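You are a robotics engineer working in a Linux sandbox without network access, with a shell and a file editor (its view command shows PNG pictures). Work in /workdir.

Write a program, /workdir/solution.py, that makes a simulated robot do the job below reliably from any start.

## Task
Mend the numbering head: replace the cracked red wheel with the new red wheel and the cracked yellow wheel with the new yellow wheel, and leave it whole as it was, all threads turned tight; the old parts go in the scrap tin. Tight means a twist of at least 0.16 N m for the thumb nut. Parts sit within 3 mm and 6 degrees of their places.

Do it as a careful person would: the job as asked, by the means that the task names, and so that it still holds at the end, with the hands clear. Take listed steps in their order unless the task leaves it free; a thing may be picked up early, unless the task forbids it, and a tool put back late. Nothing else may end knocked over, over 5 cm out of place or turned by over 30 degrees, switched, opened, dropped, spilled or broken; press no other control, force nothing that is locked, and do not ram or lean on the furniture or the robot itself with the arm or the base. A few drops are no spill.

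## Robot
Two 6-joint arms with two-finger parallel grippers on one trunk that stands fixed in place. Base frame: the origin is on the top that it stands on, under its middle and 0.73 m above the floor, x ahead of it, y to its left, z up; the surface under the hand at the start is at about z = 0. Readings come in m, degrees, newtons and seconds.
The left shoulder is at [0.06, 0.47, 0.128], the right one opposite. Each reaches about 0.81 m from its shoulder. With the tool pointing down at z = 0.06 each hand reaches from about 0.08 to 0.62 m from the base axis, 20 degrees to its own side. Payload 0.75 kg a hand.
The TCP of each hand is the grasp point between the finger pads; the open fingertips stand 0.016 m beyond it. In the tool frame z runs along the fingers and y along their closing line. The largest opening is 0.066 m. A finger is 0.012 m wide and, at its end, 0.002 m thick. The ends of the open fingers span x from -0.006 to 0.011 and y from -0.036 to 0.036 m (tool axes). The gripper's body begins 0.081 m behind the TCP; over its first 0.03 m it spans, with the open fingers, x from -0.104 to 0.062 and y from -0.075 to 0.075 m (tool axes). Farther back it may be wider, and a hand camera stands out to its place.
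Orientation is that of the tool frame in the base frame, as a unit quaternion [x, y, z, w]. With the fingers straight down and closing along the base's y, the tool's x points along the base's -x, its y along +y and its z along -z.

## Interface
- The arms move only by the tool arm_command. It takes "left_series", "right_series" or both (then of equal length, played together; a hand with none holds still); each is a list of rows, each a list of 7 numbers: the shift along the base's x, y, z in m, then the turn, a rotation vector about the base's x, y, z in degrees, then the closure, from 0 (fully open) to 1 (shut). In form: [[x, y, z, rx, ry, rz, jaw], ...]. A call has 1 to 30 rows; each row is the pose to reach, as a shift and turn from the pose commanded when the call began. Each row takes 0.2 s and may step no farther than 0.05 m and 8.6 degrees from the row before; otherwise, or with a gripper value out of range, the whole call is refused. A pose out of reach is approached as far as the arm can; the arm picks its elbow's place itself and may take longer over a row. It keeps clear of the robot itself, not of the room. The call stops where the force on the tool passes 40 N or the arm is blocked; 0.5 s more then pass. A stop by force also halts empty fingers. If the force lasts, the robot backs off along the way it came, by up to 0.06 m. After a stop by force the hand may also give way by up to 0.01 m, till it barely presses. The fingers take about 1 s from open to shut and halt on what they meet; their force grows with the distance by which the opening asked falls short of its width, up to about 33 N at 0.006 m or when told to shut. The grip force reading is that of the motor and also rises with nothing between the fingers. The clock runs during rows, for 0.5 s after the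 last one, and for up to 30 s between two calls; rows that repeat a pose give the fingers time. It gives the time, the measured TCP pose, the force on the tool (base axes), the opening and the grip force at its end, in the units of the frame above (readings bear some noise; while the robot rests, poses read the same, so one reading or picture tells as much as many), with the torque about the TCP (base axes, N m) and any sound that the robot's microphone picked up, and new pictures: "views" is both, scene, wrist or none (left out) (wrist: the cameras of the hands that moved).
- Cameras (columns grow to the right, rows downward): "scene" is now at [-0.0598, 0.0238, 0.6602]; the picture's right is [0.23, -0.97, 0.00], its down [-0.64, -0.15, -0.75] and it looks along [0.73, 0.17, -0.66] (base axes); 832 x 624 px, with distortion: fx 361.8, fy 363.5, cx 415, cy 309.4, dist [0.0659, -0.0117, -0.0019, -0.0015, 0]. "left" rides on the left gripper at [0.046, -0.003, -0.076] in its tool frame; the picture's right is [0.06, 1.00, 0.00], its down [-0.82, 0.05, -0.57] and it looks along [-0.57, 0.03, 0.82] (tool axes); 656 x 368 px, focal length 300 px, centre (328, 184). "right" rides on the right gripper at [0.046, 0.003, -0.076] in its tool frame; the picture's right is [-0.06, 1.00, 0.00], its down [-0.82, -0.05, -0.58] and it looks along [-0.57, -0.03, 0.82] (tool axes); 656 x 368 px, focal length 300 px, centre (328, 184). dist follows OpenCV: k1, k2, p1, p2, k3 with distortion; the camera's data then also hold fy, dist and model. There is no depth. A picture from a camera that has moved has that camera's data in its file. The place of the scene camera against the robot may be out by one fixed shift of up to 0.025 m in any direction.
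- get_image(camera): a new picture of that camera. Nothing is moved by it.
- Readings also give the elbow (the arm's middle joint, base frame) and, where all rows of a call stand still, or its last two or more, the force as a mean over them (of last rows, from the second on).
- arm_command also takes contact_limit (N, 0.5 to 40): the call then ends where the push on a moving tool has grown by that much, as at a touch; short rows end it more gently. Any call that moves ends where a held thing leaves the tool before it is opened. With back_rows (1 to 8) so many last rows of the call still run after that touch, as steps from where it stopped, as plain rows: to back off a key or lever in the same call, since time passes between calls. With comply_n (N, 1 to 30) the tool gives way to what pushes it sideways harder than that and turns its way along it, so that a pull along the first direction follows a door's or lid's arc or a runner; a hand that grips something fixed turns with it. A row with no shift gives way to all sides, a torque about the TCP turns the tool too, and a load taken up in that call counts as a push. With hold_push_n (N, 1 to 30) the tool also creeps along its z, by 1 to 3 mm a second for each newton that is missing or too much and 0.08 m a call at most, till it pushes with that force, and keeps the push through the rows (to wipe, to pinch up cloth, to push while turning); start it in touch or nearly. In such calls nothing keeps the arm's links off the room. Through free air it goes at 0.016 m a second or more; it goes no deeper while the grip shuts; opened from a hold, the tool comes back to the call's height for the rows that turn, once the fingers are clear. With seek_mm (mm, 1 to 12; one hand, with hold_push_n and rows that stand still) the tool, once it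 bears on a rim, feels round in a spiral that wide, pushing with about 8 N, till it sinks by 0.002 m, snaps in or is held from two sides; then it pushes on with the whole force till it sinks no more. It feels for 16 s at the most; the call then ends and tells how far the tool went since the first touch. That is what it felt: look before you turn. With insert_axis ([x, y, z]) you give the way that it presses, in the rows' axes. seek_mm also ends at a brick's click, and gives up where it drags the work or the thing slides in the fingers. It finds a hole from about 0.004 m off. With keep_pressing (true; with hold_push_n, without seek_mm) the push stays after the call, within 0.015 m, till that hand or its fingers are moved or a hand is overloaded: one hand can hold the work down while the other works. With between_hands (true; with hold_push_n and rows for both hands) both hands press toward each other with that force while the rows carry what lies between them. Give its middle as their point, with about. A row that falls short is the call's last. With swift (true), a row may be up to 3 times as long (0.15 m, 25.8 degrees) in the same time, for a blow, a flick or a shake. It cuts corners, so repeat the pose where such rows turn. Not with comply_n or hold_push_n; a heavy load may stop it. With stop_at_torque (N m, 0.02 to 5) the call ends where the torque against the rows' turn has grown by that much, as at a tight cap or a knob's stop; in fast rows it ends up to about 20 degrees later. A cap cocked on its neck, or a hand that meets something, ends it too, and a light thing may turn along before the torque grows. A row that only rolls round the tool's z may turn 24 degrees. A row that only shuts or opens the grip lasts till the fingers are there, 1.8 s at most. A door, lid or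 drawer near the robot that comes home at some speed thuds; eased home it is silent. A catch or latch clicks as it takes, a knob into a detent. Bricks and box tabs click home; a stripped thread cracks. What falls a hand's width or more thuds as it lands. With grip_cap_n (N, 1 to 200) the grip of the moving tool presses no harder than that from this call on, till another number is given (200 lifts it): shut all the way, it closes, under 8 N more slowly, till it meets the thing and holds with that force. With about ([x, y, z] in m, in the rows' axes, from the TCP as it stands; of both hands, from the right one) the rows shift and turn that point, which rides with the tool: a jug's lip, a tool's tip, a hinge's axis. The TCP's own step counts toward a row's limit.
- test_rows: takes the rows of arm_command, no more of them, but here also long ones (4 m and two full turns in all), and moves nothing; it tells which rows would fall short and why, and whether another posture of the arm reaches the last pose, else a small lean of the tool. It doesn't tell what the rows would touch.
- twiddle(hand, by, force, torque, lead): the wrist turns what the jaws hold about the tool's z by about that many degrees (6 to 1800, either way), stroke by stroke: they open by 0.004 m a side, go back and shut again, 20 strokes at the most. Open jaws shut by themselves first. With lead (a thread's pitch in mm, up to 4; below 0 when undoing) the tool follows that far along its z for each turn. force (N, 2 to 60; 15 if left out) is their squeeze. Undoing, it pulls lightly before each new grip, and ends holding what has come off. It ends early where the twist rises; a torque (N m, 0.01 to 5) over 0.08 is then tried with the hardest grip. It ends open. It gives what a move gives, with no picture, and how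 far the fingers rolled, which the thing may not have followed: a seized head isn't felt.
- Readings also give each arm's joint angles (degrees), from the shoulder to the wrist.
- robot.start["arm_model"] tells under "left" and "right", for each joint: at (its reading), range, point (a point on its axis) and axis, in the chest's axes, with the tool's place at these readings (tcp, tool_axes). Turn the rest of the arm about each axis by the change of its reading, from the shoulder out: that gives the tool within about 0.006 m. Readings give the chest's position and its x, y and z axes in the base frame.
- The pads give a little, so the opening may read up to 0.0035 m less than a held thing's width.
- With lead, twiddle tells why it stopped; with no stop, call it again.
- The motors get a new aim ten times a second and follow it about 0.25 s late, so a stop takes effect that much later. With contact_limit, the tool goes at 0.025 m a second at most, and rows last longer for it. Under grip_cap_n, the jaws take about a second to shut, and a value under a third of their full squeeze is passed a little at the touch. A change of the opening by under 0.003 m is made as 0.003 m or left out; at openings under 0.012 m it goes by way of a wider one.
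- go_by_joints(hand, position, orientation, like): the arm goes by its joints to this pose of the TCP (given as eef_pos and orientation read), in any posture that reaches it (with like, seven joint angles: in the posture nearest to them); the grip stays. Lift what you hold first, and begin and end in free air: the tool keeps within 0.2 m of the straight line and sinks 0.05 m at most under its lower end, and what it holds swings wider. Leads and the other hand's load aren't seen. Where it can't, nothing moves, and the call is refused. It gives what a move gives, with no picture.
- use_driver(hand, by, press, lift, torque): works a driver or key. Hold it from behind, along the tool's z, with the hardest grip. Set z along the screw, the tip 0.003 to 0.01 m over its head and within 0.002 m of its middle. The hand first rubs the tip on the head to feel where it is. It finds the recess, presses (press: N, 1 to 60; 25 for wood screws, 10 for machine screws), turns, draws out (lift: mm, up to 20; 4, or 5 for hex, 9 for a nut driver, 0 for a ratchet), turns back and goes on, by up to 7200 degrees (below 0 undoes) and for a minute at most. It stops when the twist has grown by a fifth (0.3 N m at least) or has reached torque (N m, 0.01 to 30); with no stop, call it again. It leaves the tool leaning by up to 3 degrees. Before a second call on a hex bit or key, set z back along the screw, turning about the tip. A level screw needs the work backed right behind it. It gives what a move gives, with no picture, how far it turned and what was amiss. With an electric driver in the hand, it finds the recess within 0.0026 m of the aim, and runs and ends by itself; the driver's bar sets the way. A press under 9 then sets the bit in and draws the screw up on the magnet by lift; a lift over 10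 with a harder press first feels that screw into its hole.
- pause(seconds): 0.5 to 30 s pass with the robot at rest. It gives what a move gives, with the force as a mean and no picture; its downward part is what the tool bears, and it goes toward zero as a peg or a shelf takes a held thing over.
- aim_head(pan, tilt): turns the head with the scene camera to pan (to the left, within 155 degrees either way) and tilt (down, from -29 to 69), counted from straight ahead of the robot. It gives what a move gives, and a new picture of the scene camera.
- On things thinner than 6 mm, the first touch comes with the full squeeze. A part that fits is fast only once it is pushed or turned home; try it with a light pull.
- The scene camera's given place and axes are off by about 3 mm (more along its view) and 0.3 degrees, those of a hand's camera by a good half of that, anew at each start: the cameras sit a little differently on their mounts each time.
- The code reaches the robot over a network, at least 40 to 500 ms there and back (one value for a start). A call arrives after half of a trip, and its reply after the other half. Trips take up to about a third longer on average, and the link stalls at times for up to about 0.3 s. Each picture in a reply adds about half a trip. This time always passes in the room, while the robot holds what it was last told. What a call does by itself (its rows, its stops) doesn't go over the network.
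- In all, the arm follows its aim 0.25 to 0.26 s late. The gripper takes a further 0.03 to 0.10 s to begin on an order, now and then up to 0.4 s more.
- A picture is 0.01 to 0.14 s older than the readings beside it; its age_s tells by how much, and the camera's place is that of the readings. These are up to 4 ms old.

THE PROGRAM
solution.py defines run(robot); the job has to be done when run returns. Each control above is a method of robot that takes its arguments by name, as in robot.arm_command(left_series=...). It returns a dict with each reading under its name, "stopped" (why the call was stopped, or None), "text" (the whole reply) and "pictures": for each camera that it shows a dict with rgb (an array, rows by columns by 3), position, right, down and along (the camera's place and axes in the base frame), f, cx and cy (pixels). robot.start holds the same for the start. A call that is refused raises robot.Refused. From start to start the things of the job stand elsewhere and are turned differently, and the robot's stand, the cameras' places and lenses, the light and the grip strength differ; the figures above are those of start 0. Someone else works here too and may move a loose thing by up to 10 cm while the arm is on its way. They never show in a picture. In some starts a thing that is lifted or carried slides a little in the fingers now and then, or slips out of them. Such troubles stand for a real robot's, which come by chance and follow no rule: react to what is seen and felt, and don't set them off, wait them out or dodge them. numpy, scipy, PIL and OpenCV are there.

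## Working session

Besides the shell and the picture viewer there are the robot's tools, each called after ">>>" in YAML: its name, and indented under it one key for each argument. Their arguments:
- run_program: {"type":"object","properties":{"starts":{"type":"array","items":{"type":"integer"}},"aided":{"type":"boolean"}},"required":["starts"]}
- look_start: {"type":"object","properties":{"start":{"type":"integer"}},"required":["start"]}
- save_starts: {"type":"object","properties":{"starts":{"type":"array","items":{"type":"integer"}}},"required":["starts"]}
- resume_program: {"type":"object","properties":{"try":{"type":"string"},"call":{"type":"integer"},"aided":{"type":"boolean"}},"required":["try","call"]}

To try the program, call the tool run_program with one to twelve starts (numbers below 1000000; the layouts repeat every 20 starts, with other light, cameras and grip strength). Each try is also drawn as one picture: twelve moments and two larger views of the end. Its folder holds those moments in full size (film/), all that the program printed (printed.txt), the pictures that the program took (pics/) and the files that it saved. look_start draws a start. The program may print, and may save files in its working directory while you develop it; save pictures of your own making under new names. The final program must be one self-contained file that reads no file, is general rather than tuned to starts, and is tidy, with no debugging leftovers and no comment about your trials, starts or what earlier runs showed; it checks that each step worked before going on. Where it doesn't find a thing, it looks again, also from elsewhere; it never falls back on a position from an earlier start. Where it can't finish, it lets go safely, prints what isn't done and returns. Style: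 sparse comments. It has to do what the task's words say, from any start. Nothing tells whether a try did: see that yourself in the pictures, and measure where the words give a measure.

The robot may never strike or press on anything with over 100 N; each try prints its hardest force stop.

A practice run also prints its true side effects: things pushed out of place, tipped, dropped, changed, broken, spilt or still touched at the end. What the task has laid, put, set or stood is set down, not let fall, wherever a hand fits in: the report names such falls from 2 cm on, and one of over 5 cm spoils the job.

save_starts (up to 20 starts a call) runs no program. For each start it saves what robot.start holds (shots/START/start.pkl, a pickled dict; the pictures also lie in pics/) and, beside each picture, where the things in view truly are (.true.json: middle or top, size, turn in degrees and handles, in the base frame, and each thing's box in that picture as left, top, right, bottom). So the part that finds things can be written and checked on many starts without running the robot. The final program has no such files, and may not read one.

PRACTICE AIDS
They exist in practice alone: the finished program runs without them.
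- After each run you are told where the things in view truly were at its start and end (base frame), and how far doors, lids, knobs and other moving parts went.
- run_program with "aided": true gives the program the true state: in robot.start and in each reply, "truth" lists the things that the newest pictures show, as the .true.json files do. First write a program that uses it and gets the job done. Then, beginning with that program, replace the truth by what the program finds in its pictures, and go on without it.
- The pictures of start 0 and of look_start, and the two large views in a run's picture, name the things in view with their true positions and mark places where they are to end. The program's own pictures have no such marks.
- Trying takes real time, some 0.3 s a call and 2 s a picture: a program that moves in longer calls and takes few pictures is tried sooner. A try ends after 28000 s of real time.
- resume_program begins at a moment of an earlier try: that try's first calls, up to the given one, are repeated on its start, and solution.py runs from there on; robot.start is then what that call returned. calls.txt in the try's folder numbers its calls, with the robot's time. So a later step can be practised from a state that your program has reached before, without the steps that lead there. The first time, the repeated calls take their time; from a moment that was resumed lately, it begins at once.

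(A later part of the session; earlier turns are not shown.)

```bash
cd /workdir && ls && wc -l src/*.py && cat src/a_geom.py src/b_vision.py
```

```text
dev
pics
runs
shots
solution.py
src
start0
  147 src/a_geom.py
  155 src/b_vision.py
  181 src/c_hand.py
  231 src/d_bench.py
  636 src/e_job.py
   62 src/z_log.py
 1412 total
"""Mends the numbering head: strips it, scraps the cracked wheels and builds it up with the new ones."""
import math
from functools import cached_property

import cv2
import numpy as np
from scipy.optimize import least_squares
from scipy.spatial import ConvexHull
from scipy.spatial.transform import Rotation

MM = 0.001
DOWN = np.diag([-1.0, 1.0, -1.0])


class Trouble(Exception):
    """A step did not work out; the job puts things straight and tries it again."""


# Poses are 4 x 4 matrices, angles are in degrees.

def rot(v):
    return Rotation.from_rotvec(v, degrees=True).as_matrix()


def rotvec(R):
    return Rotation.from_matrix(R[:3, :3]).as_rotvec(degrees=True)


def pose(p=(0, 0, 0), R=None):
    T = np.eye(4)
    T[:3, 3] = p
    if R is not None:
        T[:3, :3] = R[:3, :3]
    return T


def inv(T):
    return pose(-T[:3, :3].T @ T[:3, 3], T[:3, :3].T)


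def apply(T, X):
    return np.asarray(X, float) @ T[:3, :3].T + T[:3, 3]


def yawed(a, p=(0, 0, 0)):
    return pose(p, rot([0, 0, a]))


def down(yaw, p=(0, 0, 0)):
    return yawed(yaw, p) @ pose(R=DOWN)


def up(d):
    return pose([0, 0, d])


def wrap(a, period=360):
    return (a + period / 2) % period - period / 2


def heading(T):
    return math.degrees(math.atan2(T[1, 0] - T[0, 1], T[0, 0] + T[1, 1]))


def lean(T):
    return math.degrees(math.acos(min(1.0, abs(T[2, 2]))))


def levelled(T, pivot=(0, 0, 0)):
    return yawed(heading(T), apply(T, pivot)) @ pose(-np.asarray(pivot))


def apart(A, B):
    return float(np.linalg.norm(A[:2, 3] - B[:2, 3]))


def circle(r, z, n=24, x=0.0, phase=0.0):
    a = np.radians(phase + np.arange(n) * 360 / n)
    return np.c_[x + r * np.cos(a), r * np.sin(a), np.full(n, z)]


class Solid:
    """A convex body, given by its corners in mm."""

    def __init__(self, points):
        self.points = P = np.asarray(points, float) * MM
        hull = ConvexHull(P)
        self.planes = np.unique(hull.equations.round(9), axis=0)
        rows = []
        for i, tri in enumerate(hull.simplices):
            for k, j in enumerate(hull.neighbors[i]):
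                n1, n2 = hull.equations[i, :3], hull.equations[j, :3]
                if j > i and n1 @ n2 < 0.9999:
                    a, b = np.delete(tri, k)
                    rows.append([P[a], P[b], n1, n2])
        self.a, self.b, self.n1, self.n2 = np.array(rows).transpose(1, 0, 2)
        self.sharp = (self.n1 * self.n2).sum(1) < math.cos(math.radians(50))

    def edges(self, eye):
        f1 = (self.n1 * (eye - self.a)).sum(1) > 0
        f2 = (self.n2 * (eye - self.a)).sum(1) > 0
        seen = (f1 != f2) | (f1 & self.sharp)
        return self.a[seen], self.b[seen]

    def hides(self, X, eye):
        n, d = self.planes[:, :3], self.planes[:, 3] + 0.05 * MM
        u, v = X @ n.T + d, (eye - X) @ n.T
        t = -u / np.where(np.abs(v) < 1e-12, 1e-12, v)
        return np.where(v < 0, t, 0).max(1).clip(0) < np.where(v >= 0, t, 1).min(1)


def lathe(profile, n=24, x=0.0, phase=0.0):
    return Solid(np.vstack([circle(r, z, n, x, phase) for r, z in profile]))


def disc(r, z, x=0.0):
    return Solid(np.vstack([circle(r, z, 20, x), [[x, 0, z - 0.05]]]))


def box(x0, x1, y, z0, z1, r=0.0):
    bevel = r * np.array([(1, 0, 0), (0, 1, 0), (0, 0, 1), (.71, .71, 0), (.71, 0, .71), (0, .71, .71)])
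    corner = np.array([x1 - x0, 2 * y, z1 - z0]) / 2 - r + bevel
    points = np.vstack([corner * [i, j, k] for i in (-1, 1) for j in (-1, 1) for k in (-1, 1)])
    return Solid(np.unique(points, axis=0) + [(x0 + x1) / 2, 0, (z0 + z1) / 2])


# The head's design in mm, z along the shaft and x toward the guide pin. Its scale is measured.

PITCH = 14.0
SHAFT_TOP = 107.1
FRAME = [box(-58.9, 58.9, 42.3, 0, 20, 2), box(-23.6, 40.1, 23, 20, 30),
         lathe([(3.06, 30), (3.06, 97.9), (1.75, 100.2)], 12, x=31.1),
         lathe([(4, 30), (4, 105), (3, SHAFT_TOP)], 12)]


def wheel(z=0.0):
    return [lathe([(22, z), (22, z + 11.55)], 10, phase=18),
            lathe([(10.14, z + 11.55), (10.14, z + 13.6)]), disc(4.1, z + 13.7)]


def plate(z=0.0):
    return [box(-23.6, 40.1, 23, z, z + 10), disc(4.5, z + 10.1), disc(3.6, z + 10.1, 31.1)]


def nut(z=0.0):
    return [lathe([(13.44, z + 4.3), (13.44, z + 15), (13, z + 16)]),
            lathe([(8, z), (8, z + 4.3)]), disc(3.9, z + 16.1)]


class View:
    """A picture with its camera. Its tone holds log brightness, redness and yellowness."""

    def __init__(self, pic):
        self.rgb, self.f, self.c = pic['rgb'], pic['f'], np.array([pic['cx'], pic['cy']])
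        if pic.get('dist') is not None:
            lens, plain = (np.array([[self.f, 0, self.c[0]], [0, fy, self.c[1]], [0, 0, 1]])
                           for fy in (pic['fy'], self.f))
            self.rgb = cv2.undistort(self.rgb, lens, np.array(pic['dist']), None, plain)
        axes = np.c_[pic['right'], pic['down'], pic['along']]
        self.T = pose(pic['position'], Rotation.from_matrix(axes).as_matrix())
        r, g, b = cv2.split(np.log(cv2.GaussianBlur(self.rgb.astype(np.float32), (0, 0), 0.7) + 20))
        self.tone = cv2.merge([(r + g + b) / 3, 1.5 * (r - g), (r + g) / 2 - b])
        self.free = np.ones(self.rgb.shape[:2], np.uint8)

    def project(self, Xc):
        return self.f * Xc[..., :2] / np.maximum(Xc[..., 2:], 1e-3) + self.c

    def pixels(self, X):
        return self.project(apply(inv(self.T), X))

    def is_free(self, uv):
        h, w = self.free.shape
        u, v = np.moveaxis(np.round(uv).astype(int), -1, 0)
        inside = (u > 2) & (u < w - 3) & (v > 2) & (v < h - 3)
        return inside & (self.free[v.clip(0, h - 1), u.clip(0, w - 1)] > 0)

    def cover(self, polygon):
        mask = cv2.fillPoly(np.zeros_like(self.free), [np.round(polygon).astype(np.int32)], 1)
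        self.free = self.free & (1 - cv2.dilate(mask, np.ones((9, 9), np.uint8)))

    def median_tone(self, X):
        uv = self.pixels(X)
        uv = uv[self.is_free(uv)]
        return np.median(sample(self.tone, uv), 0) if len(uv) else np.zeros(3)

    @cached_property
    def grain(self):
        """Each pixel's edge direction, as a vector at twice its angle, about 1 long on a clear edge."""
        gx, gy = (cv2.Sobel(self.tone, cv2.CV_32F, *order) / 8 for order in ((1, 0), (0, 1)))
        xx, yy, xy = (gx * gx).sum(2), (gy * gy).sum(2), (gx * gy).sum(2)
        return cv2.GaussianBlur(np.dstack([xx - yy, 2 * xy]) / (xx + yy + 0.03 ** 2)[..., None], (0, 0), 1.0)


def sample(img, uv):
    flat = uv.astype(np.float32).reshape(uv.shape[0], -1, 2)
    out = cv2.remap(img, flat[..., 0], flat[..., 1], cv2.INTER_LINEAR, borderMode=cv2.BORDER_REPLICATE)
    return out.reshape(uv.shape[:-1] + img.shape[2:])


def outline(view, solids, W, s, gap=3.0):
    """Points on the visible edges of the solids at pose W and scale s, with their pixels and normals."""
    T = inv(view.T) @ W
    eye = inv(T)[:3, 3] / s
    a, b = (np.vstack(ends) for ends in zip(*(solid.edges(eye) for solid in solids)))
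    length = np.linalg.norm(view.project(apply(T, a * s)) - view.project(apply(T, b * s)), axis=1).clip(0, 600)
    run = np.cumsum(length)
    marks = np.arange(gap / 2, run[-1], gap)
    e = np.searchsorted(run, marks)
    D = (b - a)[e]
    X = b[e] - D * ((run[e] - marks) / length[e])[:, None]
    seen = ~np.any([solid.hides(X, eye) for solid in solids], 0)
    X, D = X[seen] * s, D[seen]
    uv = view.project(apply(T, X))
    t = view.project(apply(T, X + 1e-3 * D)) - uv
    t /= np.linalg.norm(t, axis=1, keepdims=True) + 1e-12
    return X, uv, np.c_[-t[:, 1], t[:, 0]]


def edge_peaks(view, uv, n, reach):
    d = np.arange(-reach - 1, reach + 1.1, 0.5)
    line = uv[:, None] + d[:, None] * n[:, None]
    side = 1.5 * np.c_[n[:, 1], -n[:, 0]][:, None]
    p = sum(sample(view.tone, line + k * side) for k in (-1, 0, 1)) / 3
    g = np.linalg.norm(p[:, 2:] - p[:, :-2], axis=2)
    lo, mid, hi = g[:, :-2], g[:, 1:-1], g[:, 2:]
    peak = (mid >= lo) & (mid > hi)
    at = d[2:-2] + 0.25 * (lo - hi) / np.minimum(lo - 2 * mid + hi, -1e-6) * peak
    return at, peak * mid ** 2 / (mid ** 2 + 0.05 ** 2)


def fit(view, solids, W, s, sd=(0.01, 3.0), reaches=(6, 3), pivot=(0, 0, 0)):
    """Draws the solids onto the picture's edges. sd: how far the pivot may shift and the body turn.

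    Returns the pose and the share of the outline that lies on an edge."""
    T = T0 = inv(view.T) @ W @ pose(pivot)
    prior = np.diag(1 / np.r_[np.broadcast_to(sd[0], 3), np.radians(np.broadcast_to(sd[1], 3))] ** 2)
    for reach in reaches:
        X, uv, n = outline(view, solids, W, s)
        free = view.is_free(uv)
        if free.sum() < 20:
            return W, 0.0
        X, uv, n = X[free] - pivot, uv[free], n[free]
        at, strength = edge_peaks(view, uv, n, reach)
        for sigma in np.geomspace(reach / 2, max(reach / 5, 0.7), 6):
            Xc = apply(T, X)
            off = at - ((view.project(Xc) - uv) * n).sum(1)[:, None]
            w = strength * np.exp(-0.5 * (off / sigma) ** 2)
            w /= w.sum(1, keepdims=True) + 0.15
            g = np.c_[n, -(n * Xc[:, :2]).sum(1) / Xc[:, 2]] * (view.f / Xc[:, 2:]) @ T[:3, :3]
            J = np.c_[g, np.cross(X, g)]
            D = inv(T0) @ T
            k = 0.15 / sigma ** 2
            step = np.linalg.solve(k * (J.T * w.sum(1)) @ J + prior,
                                   k * J.T @ (w * off).sum(1) - prior @ np.r_[D[:3, 3], np.radians(rotvec(D))])
            T = T @ pose(step[:3], rot(np.degrees(step[3:])))
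        W = view.T @ T @ inv(pose(pivot))
    return W, float(w.sum(1).mean())


def quality(result):
    return result[1]


def search(view, solids, W, s, radius, turns=(0,), paint=None, favour=None, count=1):
    """Slides the solids about W in its plane; returns the best places as (score, pose).

    paint: a picture that is 1 where the colour is right, and the points that should show that colour.
    favour: gives a weight to each place."""
    step = 1.5 * abs((inv(view.T) @ W)[2, 3]) / view.f
    step = max(step, radius / 250)
    half = math.ceil(radius / step)
    K = np.array([[view.f, 0, view.c[0]], [0, view.f, view.c[1]], [0, 0, 1]]) @ inv(view.T)[:3]

    def sweep(img, point):
        H = K @ np.c_[[step, 0, 0, 0], [0, step, 0, 0], np.r_[point - [half * step, half * step, 0], 1]]
        return cv2.warpPerspective(img, H, (2 * half + 1,) * 2, flags=cv2.INTER_LINEAR | cv2.WARP_INVERSE_MAP)

    grain = np.dstack([view.grain * view.free[..., None], view.free]).astype(np.float32)
    maps = []
    for turn in turns:
        X, _, n = outline(view, solids, W @ yawed(turn), s)
        some = np.unique(np.linspace(0, len(X) - 1, 90).astype(int)) if len(X) else []
        total, seen = np.zeros((2, 2 * half + 1, 2 * half + 1), np.float32)
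        for point, (c, d) in zip(apply(W @ yawed(turn), X[some]), n[some]):
            g = sweep(grain, point)
            total += g[..., 0] * np.float32(c * c - d * d) + g[..., 1] * np.float32(2 * c * d)
            seen += g[..., 2]
        score = total / np.maximum(seen, 0.5 * len(some) + 1)
        if paint is not None:
            score *= np.mean([sweep(paint[0], point) for point in apply(W @ yawed(turn), paint[1])], 0)
        maps.append(score)
    score, turn = np.max(maps, 0), np.argmax(maps, 0)
    y, x = np.mgrid[-half:half + 1, -half:half + 1] * step
    shifts = np.dstack([x, y, 0 * x])
    if favour is not None:
        score *= favour(W[:3, 3] + shifts)
    found = []
    for _ in range(count):
        j, i = np.unravel_index(score.argmax(), score.shape)
        found.append((float(score[j, i]), pose(shifts[j, i]) @ W @ yawed(turns[turn[j, i]])))
        cv2.circle(score, (int(i), int(j)), math.ceil(0.02 / step), -1, -1)
    return found
```

```bash
cd /workdir && cat src/c_hand.py src/d_bench.py
```

```text
FINGER = np.array([[12.8, 13.1, -8.7], [8.0, 0.55, 17.1], [-2.2, 0.3, 16.0], [-17.6, 4.5, -28.7]]) * MM
TIP = 0.016
SPAN = 0.066


def gripper(opening):
    """Points on the outside of the fingers, the body and the camera, in the tool's frame."""
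    fingers = [[i * x, j * (opening / MM / 2 + y), z] for i in (-1, 0, 1) for j in (-1, 1)
               for x, y, z in ((8, 2, 16), (11, 7, 5), (15, 13, -9), (22, 25, -40), (28, 36, -65))]
    body = [[x, y, -81] for x in np.linspace(-104, 40, 10) for y in np.linspace(-75, 75, 11) if x > -45 or abs(y) < 50]
    rest = [[62, y, -62] for y in (-12, 0, 12)] + [[x, y, -111] for x in (-40, 0, 40) for y in (-105, 105)]
    return np.array(fingers + body + rest) * MM


class Hand:
    """One arm. read is the pose it reports, aim the one it was last sent, T the reading less its known tilt.

    hold is the pose of the held part in the tool's frame, taken that pose when it was gripped."""

    def __init__(self, robot, side):
        self.robot, self.side = robot, side
        model = robot.start['arm_model'][side]
        shoulder, elbow, wrist = np.array(model['point'])[[1, 3, 5]]
        self.shoulder = shoulder + robot.start['chest position']
        self.arm = np.linalg.norm(elbow - shoulder) + np.linalg.norm(wrist - elbow) - 0.010
        self.length = np.linalg.norm(model['tcp'] - wrist)
        self.note(robot.start)
        self.aim = self.read.copy()
        self.jaw = 0.0
        self.skew = np.eye(3)
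        self.mount = inv(self.read) @ View(robot.start['pictures'][side]).T
        self.parked = self.calibrated = False
        self.part = self.hold = self.taken = None
        self.full = 0.0

    def note(self, reply):
        mine = {key[len(self.side) + 1:]: value for key, value in reply.items() if key.startswith(self.side)}
        self.read = pose(mine['eef_pos'], Rotation.from_quat(mine['orientation']).as_matrix())
        self.width, self.joints = mine['gripper_width'], list(mine['joint angles'])
        self.force = np.array(mine.get('mean force', mine['contact_force']))
        self.torque = np.array(mine['wrist_torque'])
        return reply

    def bearing(self, T):
        return math.degrees(math.atan2(T[1, 3] - self.shoulder[1], T[0, 3] - self.shoulder[0]))

    def twist(self, T):
        """The wrist's roll at a pose."""
        return wrap(heading(T[:3, :3] @ DOWN) - self.bearing(T))

    def lack(self, T):
        """How far a pose lies out of reach."""
        return np.linalg.norm(T[:3, 3] - self.length * T[:3, 2] - self.shoulder) - self.arm

    def within_reach(self, T):
        """The pose, leaned outward as little as the arm's reach allows."""
        nod = rot(rot([0, 0, self.bearing(T)]) @ [0, -0.5, 0])
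        for _ in range(70):
            if self.lack(T) > 0:
                T = pose(T[:3, 3], nod @ T[:3, :3])
        return T

    @property
    def error(self):
        Z = rot([0, 0, self.bearing(self.read)])
        return Z @ self.skew @ Z.T

    @property
    def T(self):
        return pose(self.read[:3, 3], self.error @ self.read[:3, :3])

    def level(self, upright, trust=1.0):
        """Learns the tilt of the readings from the seen axis of something that stands upright."""
        Z = rot([0, 0, self.bearing(self.read)])
        self.skew = Z.T @ rot(trust * np.degrees(np.cross(upright, [0, 0, 1]))) @ self.error @ Z

    def off(self, goal):
        goal = self.within_reach(pose(goal[:3, 3], self.error.T @ goal[:3, :3]))
        return goal[:3, 3] - self.read[:3, 3], rotvec(goal[:3, :3] @ self.read[:3, :3].T)

    def shift(self, d=(0, 0, 0), w=(0, 0, 0), step=0.03, turn=8.0, rest=0, **options):
        """Moves the aim; returns why the move was stopped, if it was."""
        d, w = np.array(d, float), np.array(w, float)
        n = math.ceil(max(np.linalg.norm(d) / step, np.linalg.norm(w) / turn, 1e-6))
        if n + rest > 30:
            return (self.shift(d / 2, w / 2, step, turn, **options)
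                    or self.shift(d / 2, w / 2, step, turn, rest, **options))
        rows = [np.r_[d * k / n, w * k / n, self.jaw].tolist() for k in [*range(1, n + 1), *[n] * rest]]
        stop = self.note(self.robot.arm_command(**{self.side + '_series': rows}, **options))['stopped']
        self.aim = pose(self.aim[:3, 3] + d, rot(w) @ self.aim[:3, :3])
        if stop:
            self.aim = pose(self.read[:3, 3], self.read if 'measured one' in stop else self.aim)
        log('       aim-read', (self.aim - self.read)[:3, 3] / MM, rotvec(self.aim[:3, :3] @ self.read[:3, :3].T))
        if self.part and (self.width < self.full - 0.008 or 'left the tool' in (stop or '')):
            raise Trouble(f'the {self.part.name} slipped from the fingers')
        if stop and ('passed its limit' in stop or 'blocked' in stop):
            raise Trouble(f'the {self.side} hand ran into something')
        return stop

    def anchor(self):
        """Sends the arm to where it reads, so that its aim is known and it can roll on the spot."""
        self.aim = self.read.copy()
        self.note(self.robot.go_by_joints(hand=self.side, position=self.aim[:3, 3].tolist(), like=self.joints,
                                          orientation=Rotation.from_matrix(self.aim[:3, :3]).as_quat().tolist()))

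    def roll(self, by, turn=23.0, **options):
        return self.shift(w=-by * self.aim[:3, 2], turn=turn, **options)

    def rise(self, z):
        for _ in range(4):
            if self.read[2, 3] < z - 0.008:
                self.shift([0, 0, z + 0.008 - self.read[2, 3]])

    def spread(self, width):
        """Sets the opening for the moves that follow."""
        self.jaw = float(np.clip(1 - width / SPAN, 0, 1))

    def open(self, width):
        self.spread(width)
        self.shift()
        if self.width < min(width, SPAN) - 0.003:
            self.shift(rest=1)

    def shut(self, force):
        self.jaw = 1.0
        self.shift(rest=1, grip_cap_n=force)

    def go(self, goal, step=0.04):
        by = self.twist(goal) - self.twist(self.T) + self.bearing(goal) - self.bearing(self.T)
        spare = 8 * max(apart(goal, self.T) / step, 4)
        if abs(by) > spare:
            self.roll(np.clip(by, -165 - self.twist(self.T), 165 - self.twist(self.T)))
        return self.shift(*self.off(goal), step=step)

    def settle(self, goal, tol=0.0012, ztol=0.002, wtol=1.5, tries=5):
        """Corrects the aim by the readings until the hand is at the goal."""
        stuck = 0
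        for _ in range(tries):
            d, w = self.off(goal)
            if np.hypot(*d[:2]) < tol and abs(d[2]) < ztol and np.linalg.norm(w) < wtol:
                break
            z = self.read[2, 3]
            self.shift(0.85 * d + [0, 0, 0.1 * d[2] + 0.002 * stuck * np.sign(d[2])], 0.85 * w, step=0.025)
            stuck = abs(d[2]) > ztol and (self.read[2, 3] - z) / d[2] < 0.2

    def fingers(self, view, mount):
        return [view.project(apply(inv(mount), (FINGER + [0, self.width / 2, 0]) * [1, sign, 1])) for sign in (-1, 1)]

    def look(self):
        view = View(self.robot.get_image(camera=self.side)['pictures'][self.side])
        view.T = self.T @ self.mount
        for (c, a, b, d), x in zip(self.fingers(view, self.mount), (-50, 700)):
            view.cover([(x, c[1] - 5), c, a, b, d, b + 4 * (d - b), (x, 900)])
        return view

    def calibrate(self):
        """Finds the camera's true place on the hand from the outline of the fingers."""
        view = self.look()

        def marks(x):
            out = []
            for line in self.fingers(view, pose(x) @ self.mount):
                for a, b, n in zip(line, line[1:], (25, 8, 30)):
                    t = (b - a) / np.linalg.norm(b - a)
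                    out += [[*(a + (b - a) * k), -t[1], t[0]] for k in np.linspace(0.15, 0.85, n)]
            return np.array(out)

        def miss(x):
            return (((marks(x) - m)[:, :2] * m[:, 2:]).sum(1) - at[best]) * strength[best]

        shift = np.zeros(3)
        for reach in (16, 8, 4, 2):
            m = marks(shift)
            at, strength = edge_peaks(view, m[:, :2], m[:, 2:], reach)
            best = np.arange(len(m)), (strength * np.exp(-0.5 * (at / reach) ** 2)).argmax(1)
            shift = least_squares(miss, shift, loss='cauchy', f_scale=reach / 4, x_scale=MM).x
        log('mount', self.side, shift / MM, np.median(np.abs(miss(shift))))
        self.mount = pose(shift) @ self.mount
        self.calibrated = True


RED, YELLOW, BLUE, BRASS = (25, 0.6), (75, 0.5), (-128, 0.3), (67, 0.3)
LEANS = 10


class Part:
    """A part of the head. colour is its hue and least saturation against the baize; lengths are design mm."""

    def __init__(self, name, shape, seat, colour=None, cracked=False):
        self.name, self.shape, self.seat, self.colour, self.cracked = name, shape, seat, colour, cracked
        self.solids = shape()
        # Width between the pads, the fingertips' height and place, points on the top face, grips, symmetry.
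        self.width, self.tips, self.x, self.face, self.grips, self.period = {
            wheel: (41.85, 4.0, 0, circle(16, 11.5, 10), range(-162, 180, 36), 36),
            plate: (46, 2.5, 6, circle(14, 10, 10), (180, 0), 360),
            nut: (26.9, 5.5, 0, circle(8.5, 16, 10), range(-150, 181, 30), 1)}[shape]
        self.level, self.turn = seat, 0.0
        self.at = None
        self.oriented = True

    def grip(self, yaw, s):
        return down(yaw, [self.x * MM * s, 0, self.tips * MM + TIP])

    def opening(self, s):
        return self.width * MM * s + (0.013 if self.shape is nut else 0.018)


def tin(length, width):
    """The four walls of the tin."""
    section = ((0, 21), (1.2, 21), (5, 3.5), (1.5, 0))
    ends = [[[i * (length / 2 - a), j * (width / 2 - 9), z] for a, z in section for j in (-1, 1)] for i in (-1, 1)]
    sides = [[[i * (length / 2 - 9), j * (width / 2 - a), z] for a, z in section for i in (-1, 1)] for j in (-1, 1)]
    return [Solid(points) for points in ends + sides]


def flattened(W):
    """A wheel that leans on something is taken as if it lay flat, a little lower."""
    return up(-0.003 * (lean(W) > LEANS)) @ levelled(W, [0, 0, 0.006])


def glyph(digit):
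    img = cv2.putText(np.zeros((120, 120), np.uint8), str(digit), (20, 100), cv2.FONT_HERSHEY_SIMPLEX, 3.5, 255, 10)
    if digit == 1:
        cv2.line(img, (38, 100), (80, 100), 255, 10)
    x, y, w, h = cv2.boundingRect(img)
    img = cv2.resize(img[y:y + h, x:x + w], (26, 37), interpolation=cv2.INTER_AREA)
    return cv2.GaussianBlur(np.pad(img, 4).astype(np.float32), (0, 0), 1.5)


def read_digits(view, W, s):
    """The wheel's pose with its 9 toward x, how well the digits match, and the lead over the next reading."""
    u, z = np.mgrid[7.2:-7.3:-0.25, 0:11.6:0.25]
    glyphs = [[ink * glyph(digit) for digit in range(10)] for ink in (1, -1)]
    score, total = np.zeros((2, 10)), 1e-6
    for face in range(10):
        F = W @ yawed(36 * (face + 1))
        X = apply(F, np.dstack([0 * u + 20.9, u, z]) * MM * s)
        eye, uv = view.T[:3, 3] - X.mean((0, 1)), view.pixels(X)
        weight = F[:3, 0] @ eye / np.linalg.norm(eye) - 0.15
        if weight > 0 and view.is_free(uv).all():
            patch = sample(view.rgb, uv)[..., :2].mean(2).astype(np.float32)
            match = [[cv2.matchTemplate(patch, g, cv2.TM_CCOEFF_NORMED).max() for g in row] for row in glyphs]
            score += weight * np.roll(match, -face, 1)
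            total += weight
    score = score.max(0) / total
    second, best = np.sort(score)[-2:]
    return W @ yawed(-36 * score.argmax()), best, best - second


def crack_share(view, W, s):
    """The share of a wheel's face that lies on thin dark lines."""
    x, y = np.mgrid[-22:22:0.33, -22:22:0.33]
    uv = view.pixels(apply(W, np.dstack([x, y, 0 * x + 11.55]) * MM * s))
    red = sample(view.rgb, uv)[..., 0].copy()
    face = (np.abs(np.hypot(x, y) - 15.8) < 3) & view.is_free(uv)
    return float(((red < 0.85 * cv2.medianBlur(red, 13) - 3) & face).sum() / (face.sum() + 1))


class Bench:
    """What lies where, and how to tell it in a picture."""

    def __init__(self):
        self.s = 0.96
        self.white = Part('white wheel', wheel, 30)
        self.old_red = Part('cracked red wheel', wheel, 30 + PITCH, RED, cracked=True)
        self.blue = Part('blue wheel', wheel, 30 + 2 * PITCH, BLUE)
        self.old_yellow = Part('cracked yellow wheel', wheel, 30 + 3 * PITCH, YELLOW, cracked=True)
        self.plate = Part('end plate', plate, 85.3)
        self.nut = Part('thumb nut', nut, 95.3, BRASS)
        self.red = Part('red wheel', wheel, self.old_red.seat, RED)
        self.yellow = Part('yellow wheel', wheel, self.old_yellow.seat, YELLOW)
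        self.red.oriented = self.yellow.oriented = False
        self.stack = [self.white, self.old_red, self.blue, self.old_yellow, self.plate, self.nut]
        self.parts = self.stack + [self.red, self.yellow]
        self.board = self.half = self.head = self.tin = None
        self.tin_size = np.array([128, 86])

    def on_shaft(self, level, turn=0.0):
        return self.head @ yawed(turn, [0, 0, level * MM * self.s])

    def on_board(self, xy, yaw=0.0):
        return yawed(yaw, [xy[0], xy[1], self.head[2, 3]])

    def head_solids(self, without=None):
        return FRAME + [solid for part in self.stack if part is not without for solid in part.shape(part.level)]

    def place(self, part):
        return self.on_shaft(part.level, part.turn) if part in self.stack else flattened(part.at)

    def board_points(self, margin, step):
        x, y = (np.arange(margin - half, half - margin, step) for half in self.half)
        return apply(self.board, [[a, b, 0] for a in x for b in y])

    def beyond(self, points):
        """How far points lie outside the board."""
        return (np.abs(apply(inv(self.board), points)[..., :2]) - self.half).max(-1)

    def blank(self, view, solids, W):
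        """Takes solids out of what is searched in a picture."""
        uv = view.pixels(apply(W, np.vstack([solid.points for solid in solids]) * self.s))
        view.cover(cv2.convexHull(uv.clip(-9000, 9000).astype(np.float32))[:, 0])

    def in_tin(self, W):
        return bool((np.abs((inv(self.tin) @ W)[:2, 3]) < self.tin_size * MM / 2 - 0.008).all())

    def clearance(self, points, without=None):
        """The least distance of each set of points from the things on the board and from the room around it."""
        things = [(self.head, self.s, FRAME), (self.tin, 1, tin(*self.tin_size))]
        things += [(self.on_shaft(part.level) if part in self.stack else part.at, self.s, part.solids[:1])
                   for part in self.parts if part is not without]
        gap = 0.13 - self.beyond(points)
        for W, s, solids in things:
            if W is not None:
                local = apply(inv(W), points)
                for solid in solids:
                    out = np.maximum(solid.points.min(0) * s - local, local - solid.points.max(0) * s)
                    gap = np.minimum(gap, np.linalg.norm(out.clip(0), axis=-1) + out.max(-1).clip(max=0))
        return gap.min(-1)

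    def paint(self, view, part):
        """A picture that is 1 where the view has the part's colour."""
        if part.colour is None:
            return np.ones(view.free.shape, np.float32)
        _, red, yellow = cv2.split((view.tone - view.median_tone(self.board_points(0.02, 0.015))).astype(np.float32))
        hue, least = part.colour
        off = np.abs(wrap(np.degrees(np.arctan2(yellow, red)) - hue))
        return ((30 - off) / 10).clip(0, 1) * (2 * np.hypot(red, yellow) / least - 1).clip(0, 1)

    def find_board(self, view):
        x, y = np.mgrid[0.08:0.62:0.002, -0.7:0.7:0.002]
        tone = cv2.GaussianBlur(sample(view.tone, view.pixels(np.dstack([x, y, 0 * x + 0.006]))), (0, 0), 1)
        warm, near = tone[..., 1] + tone[..., 2], (abs(x - 0.33) < 0.15) & (abs(y) < 0.55)
        off = tone - np.median(tone[near & (warm < np.percentile(warm[near], 40))], 0)
        grey = (np.hypot(off[..., 1], off[..., 2]) < 0.11) & (abs(off[..., 0]) < 0.6)
        grey = cv2.morphologyEx(grey.astype(np.uint8), cv2.MORPH_OPEN, np.ones((9, 9), np.uint8))
        count, label, stats, _ = cv2.connectedComponentsWithStats(grey)
        if count < 2 or stats[1:, 4].max() < 12000:
            return False
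        baize = label == 1 + stats[1:, 4].argmax()
        middle, size, yaw = cv2.minAreaRect(np.c_[x[baize], y[baize]].astype(np.float32) * 1000)
        self.board = yawed(yaw + 90 * (size[0] < size[1]), [middle[0] * MM, middle[1] * MM, 0.006])
        self.half = np.sort(size)[::-1] * MM / 2 + 0.008
        return True

    def places(self, view, part, near, radius):
        """Likely places of a loose part in a picture, the likeliest first."""
        others = [other.at for other in self.parts if other is not part and other.at is not None]
        for other in self.stack:
            self.blank(view, other.solids, self.on_shaft(other.level))
        found = search(view, part.solids, levelled(near), self.s, radius, range(0, part.period, 12),
                       (self.paint(view, part), part.face * MM * self.s),
                       lambda points: np.interp(self.beyond(points), (0.015, 0.06), (1, 0.5)), count=4)
        log('  places', part.name, [(round(a, 2), show(W)[:2]) for a, W in found])
        return [W for score, W in found if score > 0.15 and all(apart(W, other) > 0.025 for other in others)]

    def coloured(self, view, part, W):
        return sample(self.paint(view, part), view.pixels(apply(W, part.face * MM * self.s))).mean() > 0.5

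    def refine(self, view, part, starts, tilt=2.0):
        """The best fit of a loose part from several first guesses."""
        pivot = [0, 0, 0.01]
        W, _ = max((fit(view, part.solids, start, self.s, (0.015, (tilt, tilt, 10)), (8, 4, 2), pivot)
                    for start in starts), key=quality)
        return fit(view, part.solids, W, self.s, (0.01, (tilt / 2, tilt / 2, 10)), (3, 2, 2), pivot)

    def recognise(self, view, part, near, radius):
        """The pose of a loose part in a hand's picture, or None."""
        for guess in self.places(view, part, near, radius):
            W, q = self.refine(view, part, [guess @ yawed(a) for a in (-12, -6, 0, 6, 12, 18)])
            if part.shape is wheel:
                tipped = [guess @ up(0.006) @ pose(R=rot(rot([0, 0, a]) @ [28, 0, 0])) @ yawed(b, [0, 0, -0.006])
                          for a in range(0, 360, 45) for b in (0, 12, 24)]
                leaning, better = self.refine(view, part, tipped, tilt=10)
                if better > q + 0.02 and lean(leaning) > LEANS:
                    W, q = leaning, better
            trace(view, part.name, part.solids, W, self.s, q, near=near)
            if q > 0.58 and self.coloured(view, part, W) and -0.03 < W[2, 3] - self.head[2, 3] < 0.05:
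                return W
        return None

    def see_on_shaft(self, view, part, levels, turns=(0,)):
        """Measures how high and how turned a part sits on the shaft; False if it is not there."""
        W, q = max((fit(view, part.solids, self.on_shaft(level, part.turn + turn), self.s,
                        ((0.0007, 0.0007, 0.004), (0.5, 0.5, 8)), (8, 4, 2))
                    for level in levels for turn in turns), key=quality)
        trace(view, part.name, part.solids, W, self.s, q)
        if q < 0.5 or apart(W, self.head) > 0.004 or not self.coloured(view, part, W):
            return False
        part.level = (W[2, 3] - self.head[2, 3]) / MM / self.s
        part.turn = wrap(heading(W) - heading(self.head), part.period)
        log('  on shaft', part.name, part.level, part.turn, apart(W, self.head) / MM)
        return True

    def find_tin(self, view, turns):
        """Finds the tin anywhere on the board, and its size."""
        def favour(points):
            return (self.beyond(points) < -0.02) & (np.linalg.norm(points - self.head[:3, 3], axis=-1) > 0.1)

        self.blank(view, self.head_solids(), self.head)
        middle = self.on_board(self.board[:2, 3], heading(self.board))
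        found = search(view, tin(*self.tin_size), middle, 1, 0.35, turns, favour=favour, count=5)
        log('  places tin', [(round(a, 2), show(W)[:2]) for a, W in found])
        fits = [(*fit(view, tin(length, width), start, 1, ((0.01, 0.01, 0.001), (0.5, 0.5, 4)), (3, 2)), score, length, width)
                for score, start in found for length in (120, 128, 136) for width in (80, 86, 92)]
        W, q, score, *size = max(fits, key=lambda entry: entry[1] + entry[2])
        trace(view, 'tin', tin(*size), W, 1, q)
        if q + score < 1.08:
            return False
        self.tin, self.tin_size = levelled(W), np.array(size)
        return True
```

```bash
cd /workdir && sed -n 1,330p src/e_job.py
```

```text
CRUISE = 0.165
THREAD_TOP = 102.5


class Job(Bench):
    def __init__(self, robot):
        super().__init__()
        self.robot = robot
        self.hands = [Hand(robot, side) for side in ('left', 'right')]
        self.worker = self.doubt = None
        self.offset = np.zeros(3)
        self.scrapped = []

    # Moving about

    def cruise(self):
        return CRUISE + (0.01 if self.head is None else self.head[2, 3])

    def park(self, hand):
        if not hand.parked:
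            hand.rise(self.cruise())
            hand.go(down(np.clip(hand.twist(hand.T), -120, 120), [0.28, hand.shoulder[1], 0.27]))
            hand.parked = True

    def travel(self, hand, goal):
        """Takes a hand to above the goal, clear of the head, with the other hand out of its way."""
        for other in self.hands:
            if other is not hand:
                self.park(other)
        if not hand.calibrated:
            hand.anchor()
            hand.calibrate()
        hand.parked = False
        goal = pose([*goal[:2, 3], max(self.cruise(), goal[2, 3])], goal)
        if apart(goal, hand.T) > 0.01 or abs(hand.twist(goal) - hand.twist(hand.T)) > 10:
            hand.rise(self.cruise())
            hand.go(goal)

    def glance(self, hand, goal):
        """A picture of what lies under the goal, taken from the side so that the held part does not hide it."""
        self.travel(hand, min((goal @ pose([0, y, 0]) for y in (-0.09, 0.09)),
                              key=lambda T: abs(hand.lack(T) + 0.15) + (abs(hand.twist(T)) > 165)))
        return self.see_held(hand)

    def easiest(self, hand, tools, opening, without=None):
        """Of some poses for the tool, the number of the one with room that needs least roll, and its room."""
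        rooms = self.clearance(np.array([apply(hand.within_reach(T), gripper(opening)) for T in tools]), without)
        twists = np.array([hand.twist(T) for T in tools])
        rooms[np.abs(twists) > 160] = -1
        best = int(np.argmax(rooms.clip(max=0.02) - 1e-5 * np.abs(twists - hand.twist(hand.T))))
        return best, rooms[best]

    def reacher(self, hand, W, slack=0.005):
        """The hand itself if it reaches a place, else the one that comes nearest."""
        tool = down(0, W[:3, 3] + [0, 0, 0.02])
        return hand if hand.lack(tool) < slack else min(self.hands, key=lambda other: other.lack(tool))

    # Looking

    def scene(self):
        view = View(self.robot.get_image(camera='scene')['pictures']['scene'])
        view.T = pose(self.offset) @ view.T
        return view

    def overviews(self):
        """Scene pictures from several aims of the head, with both arms out of the way."""
        for pan, tilt in ((0, 55), (20, 48), (-20, 60)):
            for hand in self.hands:
                self.park(hand)
            view = View(self.robot.aim_head(pan=pan, tilt=tilt)['pictures']['scene'])
            view.T = pose(self.offset) @ view.T
            keep(view, name='scene')
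            yield view

    def spot_head(self, view):
        level = self.board if self.head is None else self.on_board(self.board[:2, 3], heading(self.board))
        score, W = search(view, self.head_solids(), level, self.s, 0.25, range(0, 360, 9),
                          favour=lambda points: self.beyond(points) < 0)[0]
        trace(view, 'head', self.head_solids(), W, self.s, score)
        if score > 0.33:
            self.head = W
        return score > 0.33

    def see_head(self, rough=False):
        hand, top = self.worker, [0, 0, 0.1 * self.s]
        view, solids = hand.look(), self.head_solids(None if rough else self.nut)
        if rough:
            tilts = [pose(R=rot([x, y, 0])) for x, y in ((0, 0), (3, 0), (-3, 0), (0, 3), (0, -3))]
            starts = [search(view, solids, self.head @ tilt, self.s, 0.06, range(-12, 13, 4))[0][1] for tilt in tilts]
            W, q = max((fit(view, solids, start, self.s, (0.02, 6), (12, 8, 4, 2), top) for start in starts), key=quality)
        else:
            starts = self.head, search(view, solids, self.head, self.s, 0.008, (-2, 0, 2))[0][1]
            W, q = max((fit(view, solids, start, self.s, (0.005, 1.5), (8, 4, 2), top) for start in starts), key=quality)
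        trace(view, 'head', solids, W, self.s, q)
        if q < 0.5:
            raise Trouble('the head is not where it was')
        seen = inv(view.T) @ W
        hand.level(W[:3, 2], 1.0 if rough else 0.7)
        view.T = hand.T @ hand.mount
        self.head = levelled(view.T @ seen, top)
        log('    head', show(self.head), 'skew', rotvec(hand.skew))
        return view

    def find_head(self):
        """Brings the empty hand over the head and measures it; failing that, looks for it from afar first."""
        views = self.overviews()
        while True:
            above = down(0, self.head[:3, 3] + [0, 0, 0.13])
            if self.worker is None or self.worker.lack(above) > 0:
                self.worker = min(self.hands, key=lambda hand: hand.lack(above))
            hand = self.worker
            hand.spread(SPAN)
            hand.rise(self.cruise())
            self.travel(hand, down(hand.bearing(above) + 20, above[:3, 3]))
            try:
                return self.see_head(rough=True)
            except Trouble:
                if not any(self.spot_head(view) for view in views):
                    raise

    def survey(self):
        if not any(self.find_board(view) and self.spot_head(view) for view in self.overviews()):
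            raise Trouble('the head is not in sight')
        coarse = self.head
        self.gauge()
        self.offset = self.offset + self.head[:3, 3] - coarse[:3, 3]
        self.board = pose(self.head[:3, 3] - coarse[:3, 3]) @ self.board
        for view in self.overviews():
            for part in (self.red, self.yellow):
                part.at = next(iter(self.places(view, part, self.on_board(self.board[:2, 3]), 0.5)), part.at)
            if self.find_tin(view, range(0, 180, 10)) and self.red.at is not None and self.yellow.at is not None:
                return
        raise Trouble('the tin or a new wheel is not in sight')

    def gauge(self):
        """Measures the head's scale from two pictures half a turn of the wrist apart."""
        def ray(view):
            return view.T[:3, 3], self.on_shaft(100)[:3, 3] - view.T[:3, 3]

        self.find_head()
        hand = self.worker
        hand.settle(down(hand.bearing(self.head) + 20, self.on_shaft(160)[:3, 3]), 0.004, 0.008, 2, tries=2)
        a, u = ray(self.see_head())
        hand.roll(-180)
        b, v = ray(self.see_head(rough=True))
        factor = (b - a) @ (u - v) / ((u - v) @ (u - v))
        log('GAUGE', self.s * factor, (a + factor * u - b - factor * v) / MM)
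        if not 0.85 < self.s * factor < 1.1:
            raise Trouble('the size of the head could not be measured')
        self.s *= factor
        self.head[:3, 3] = b + factor * v - [0, 0, 0.1 * self.s]

    def guesses(self, part):
        """Where to look for a loose part: where it was, where the scene camera sees its like, all over the board."""
        if part.at is not None:
            yield part.at
        yield from self.places(next(self.overviews()), part, self.on_board(self.board[:2, 3]), 0.5)
        last = self.head if part.at is None else part.at
        yield from sorted((self.on_board(p) for p in self.board_points(0.05, 0.14)), key=lambda W: apart(W, last))

    def locate(self, hand, part):
        """Searches until a hand's camera has a loose part; returns that hand."""
        for guess in self.guesses(part):
            for _ in range(2):
                finder = self.reacher(hand, guess)
                finder.spread(SPAN)
                finder.rise(self.cruise())
                yaw = finder.bearing(guess) + np.clip(finder.twist(finder.T), -150, 150)
                self.travel(finder, down(yaw, guess[:3, 3]) @ pose([0.025, 0, 0]))
                W = self.recognise(finder.look(), part, self.on_board(guess[:2, 3]), 0.12)
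                if W is None:
                    break
                if apart(W, guess) < 0.03:
                    self.note_place(part, W)
                    return finder
                guess = W
        raise Trouble(f'the {part.name} is nowhere to be seen')

    def note_place(self, part, W):
        """Keeps count of a wheel's digits as long as it has not been moved."""
        if part.shape is wheel and part.at is not None:
            turn = wrap(heading(W) - heading(part.at))
            W = W @ yawed(wrap(turn, 36) - turn)
            part.oriented &= apart(W, part.at) < 0.02 and abs(wrap(turn, 36)) < 11
        part.at = W

    def sight(self, hand, part):
        """Measures a part once more from close by."""
        if part in self.stack:
            if not self.see_on_shaft(self.see_head(), part, [part.level]):
                raise Trouble(f'the {part.name} is not on the shaft')
            return
        view = hand.look()
        start = part.at if lean(part.at) > LEANS else levelled(part.at)
        starts = start, search(view, part.solids, start, self.s, 0.012)[0][1]
        W, q = self.refine(view, part, starts, tilt=6 if lean(part.at) > LEANS else 2)
        trace(view, part.name, part.solids, W, self.s, q)
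        if q < 0.5 or not self.coloured(view, part, W):
            raise Trouble(f'the {part.name} is not where it was')
        if part.shape is wheel:
            log('  crack', crack_share(view, W, self.s))
        self.note_place(part, W)

    def orient(self, hand, part):
        """Reads the digits on a wheel's rim from a slant."""
        tools = [down(a, part.at[:3, 3] + [0, 0, 0.075]) @ pose([0.09, 0, 0]) for a in range(0, 360, 30)]
        tools = [T for T in tools if self.beyond(T[:3, 3]) < 0.01] or tools
        for _ in range(min(3, len(tools))):
            tool = tools.pop(self.easiest(hand, tools, SPAN + 0.02)[0])
            self.travel(hand, tool)
            hand.go(tool)
            view = hand.look()
            start = search(view, part.solids, levelled(part.at), self.s, 0.02)[0][1]
            W, q = fit(view, part.solids, start, self.s, (0.01, (2, 2, 1)), (6, 3, 2))
            W, match, lead = read_digits(view, W, self.s)
            trace(view, part.name, part.solids, W, self.s, q)
            log('  digits', match, lead)
            if q < 0.5:
                raise Trouble(f'the {part.name} is not where it was')
            if match > 0.55 and lead > 0.08:
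                part.at = part.at @ yawed(36 * round(wrap(heading(W) - heading(part.at)) / 36))
                part.oriented = True
                return
        raise Trouble(f'the digits of the {part.name} cannot be read')

    def see_held(self, hand):
        """Measures how the part sits in the fingers; returns the picture with the part blanked out."""
        view, part = hand.look(), hand.part
        pivot = [0, 0, 0.01]
        slid = [pose([x, 0, z]) @ hand.taken for x, z in ((0, 0), (0.004, 0), (-0.004, 0), (0, 0.004))]
        W, q = max((fit(view, part.solids, hand.T @ H, self.s, (0.004, (0.2, 0.2, 3)), (10, 5, 3), pivot) for H in slid),
                   key=quality)
        swung = [hand.T @ pose([0, 0, 0.01], rot([0, a, 0])) @ up(-0.01) @ inv(hand.T) @ W for a in (-14, 0, 14)]
        loose, better = max((fit(view, part.solids, start, self.s, (0.005, 10), (12, 6, 3), pivot) for start in swung),
                            key=quality)
        log('  held', show(pose(R=DOWN) @ inv(hand.T) @ W), 'loose q%.2f' % better, show(pose(R=DOWN) @ inv(hand.T) @ loose))
        if better > q + 0.04 and lean(inv(W) @ loose) > 3:
            W, q = loose, better
        trace(view, 'held ' + part.name, part.solids, W, self.s, q)
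        if q > 0.45:
            hand.hold = inv(hand.T) @ W
        self.blank(view, part.solids, W)
        return view

    # Taking and putting down

    def grasp(self, hand, part, yaw):
        """Comes down on a part, looking on the way, and shuts the fingers on it."""
        log('== grasp', part.name, hand.side, yaw)
        grip = part.grip(yaw, self.s)
        hand.spread(part.opening(self.s))
        self.travel(hand, self.place(part) @ grip)
        if part in self.stack:
            self.sight(hand, part)
        for height, tol in ((0.05, 0.008), (0.018, 0.003)):
            if hand.T[2, 3] > (self.place(part) @ grip)[2, 3] + 1.5 * height:
                hand.settle(up(height) @ self.place(part) @ grip, tol, 0.3 * height, 3, tries=3)
                self.sight(hand, part)
        hand.settle(up(0.001) @ self.place(part) @ grip, ztol=0.0015)
        self.clasp(hand, part, grip)

    def clasp(self, hand, part, grip):
        hand.shut(20 if part is self.nut else 25)
        if abs(hand.width - part.width * MM * self.s) > 0.0035:
            raise Trouble(f'the fingers missed the {part.name}')
        seen = inv(hand.T) @ (part.at if part.at is not None and lean(part.at) > LEANS else self.place(part))
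        swing = rotvec(seen @ grip)[1]
        hand.hold = hand.taken = pose(seen[:3, 3] * [1, 0, 1], rot([0, swing, 0]) @ grip[:3, :3].T)
        hand.part, hand.full, part.at = part, hand.width, None
        log('  taken', show(pose(R=DOWN) @ hand.hold))

    def release(self, hand, opening):
        hand.part = None
        hand.open(opening)

    def fitting(self, part):
        """The grips with which the fingers pass the guide pin and the wrist has room."""
        yaws = (162, -162, 18, -18) if part.shape is wheel else part.grips
        return [yaw for yaw in yaws if abs(self.worker.twist(self.head @ part.grip(yaw, self.s))) < 150]

    def grasp_on_shaft(self, part):
        hand = self.worker
        self.doubt = part
        self.grasp(hand, part, min(self.fitting(part), key=lambda yaw: abs(
            hand.twist(self.head @ part.grip(yaw, self.s)) - hand.twist(hand.T))))

    def height(self):
        """The level of the worker's part, in design mm."""
        return ((self.worker.T @ self.worker.hold)[2, 3] - self.head[2, 3]) / MM / self.s

    def draw(self):
        """Draws the held part up off the shaft, too gently to lift the block."""
        hand = self.worker
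        line = hand.read[:2, 3].copy()
        for _ in range(8):
            left = (SHAFT_TOP + 8 - self.height()) * MM
            if left < 0:
                self.stack = [part for part in self.stack if part is not hand.part]
                return
            hand.shift([*(line - hand.read[:2, 3]) / 2, min(left + 0.012, 0.035)], step=0.004, contact_limit=7)
        raise Trouble(f'the {hand.part.name} sticks on the shaft')

    def take_off(self, part):
        if part is self.nut:
            self.unscrew()
        else:
            self.grasp_on_shaft(part)
        self.draw()

    def get(self, hand, part):
        """Brings a loose part into the hand, by way of a free spot where it cannot be gripped as needed."""
        for _ in range(3):
            finder = self.locate(hand, part)
            if part.cracked and self.in_tin(part.at):
                return
            leans = lean(part.at) > LEANS
            if finder is hand and not leans and (part.cracked or hand.lack(self.place(part) @ part.grip(0, self.s)) < 0.005):
                if not part.oriented and not part.cracked:
                    self.orient(hand, part)
                yaw, room = self.best_grip(hand, part, part.grips if part.cracked else self.fitting(part))
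                if room > 0.006:
                    return self.grasp(hand, part, yaw)
            across = sorted(part.grips, key=lambda yaw: abs((self.place(part) @ part.grip(yaw, self.s))[:3, 1] @ part.at[:3, 2]))
            yaw, room = self.best_grip(finder, part, across[:2] if leans else across)
            if room < -0.004:
                raise Trouble(f'there is no room to grip the {part.name}')
            self.grasp(finder, part, yaw)
            self.put_aside(finder, hand)
```

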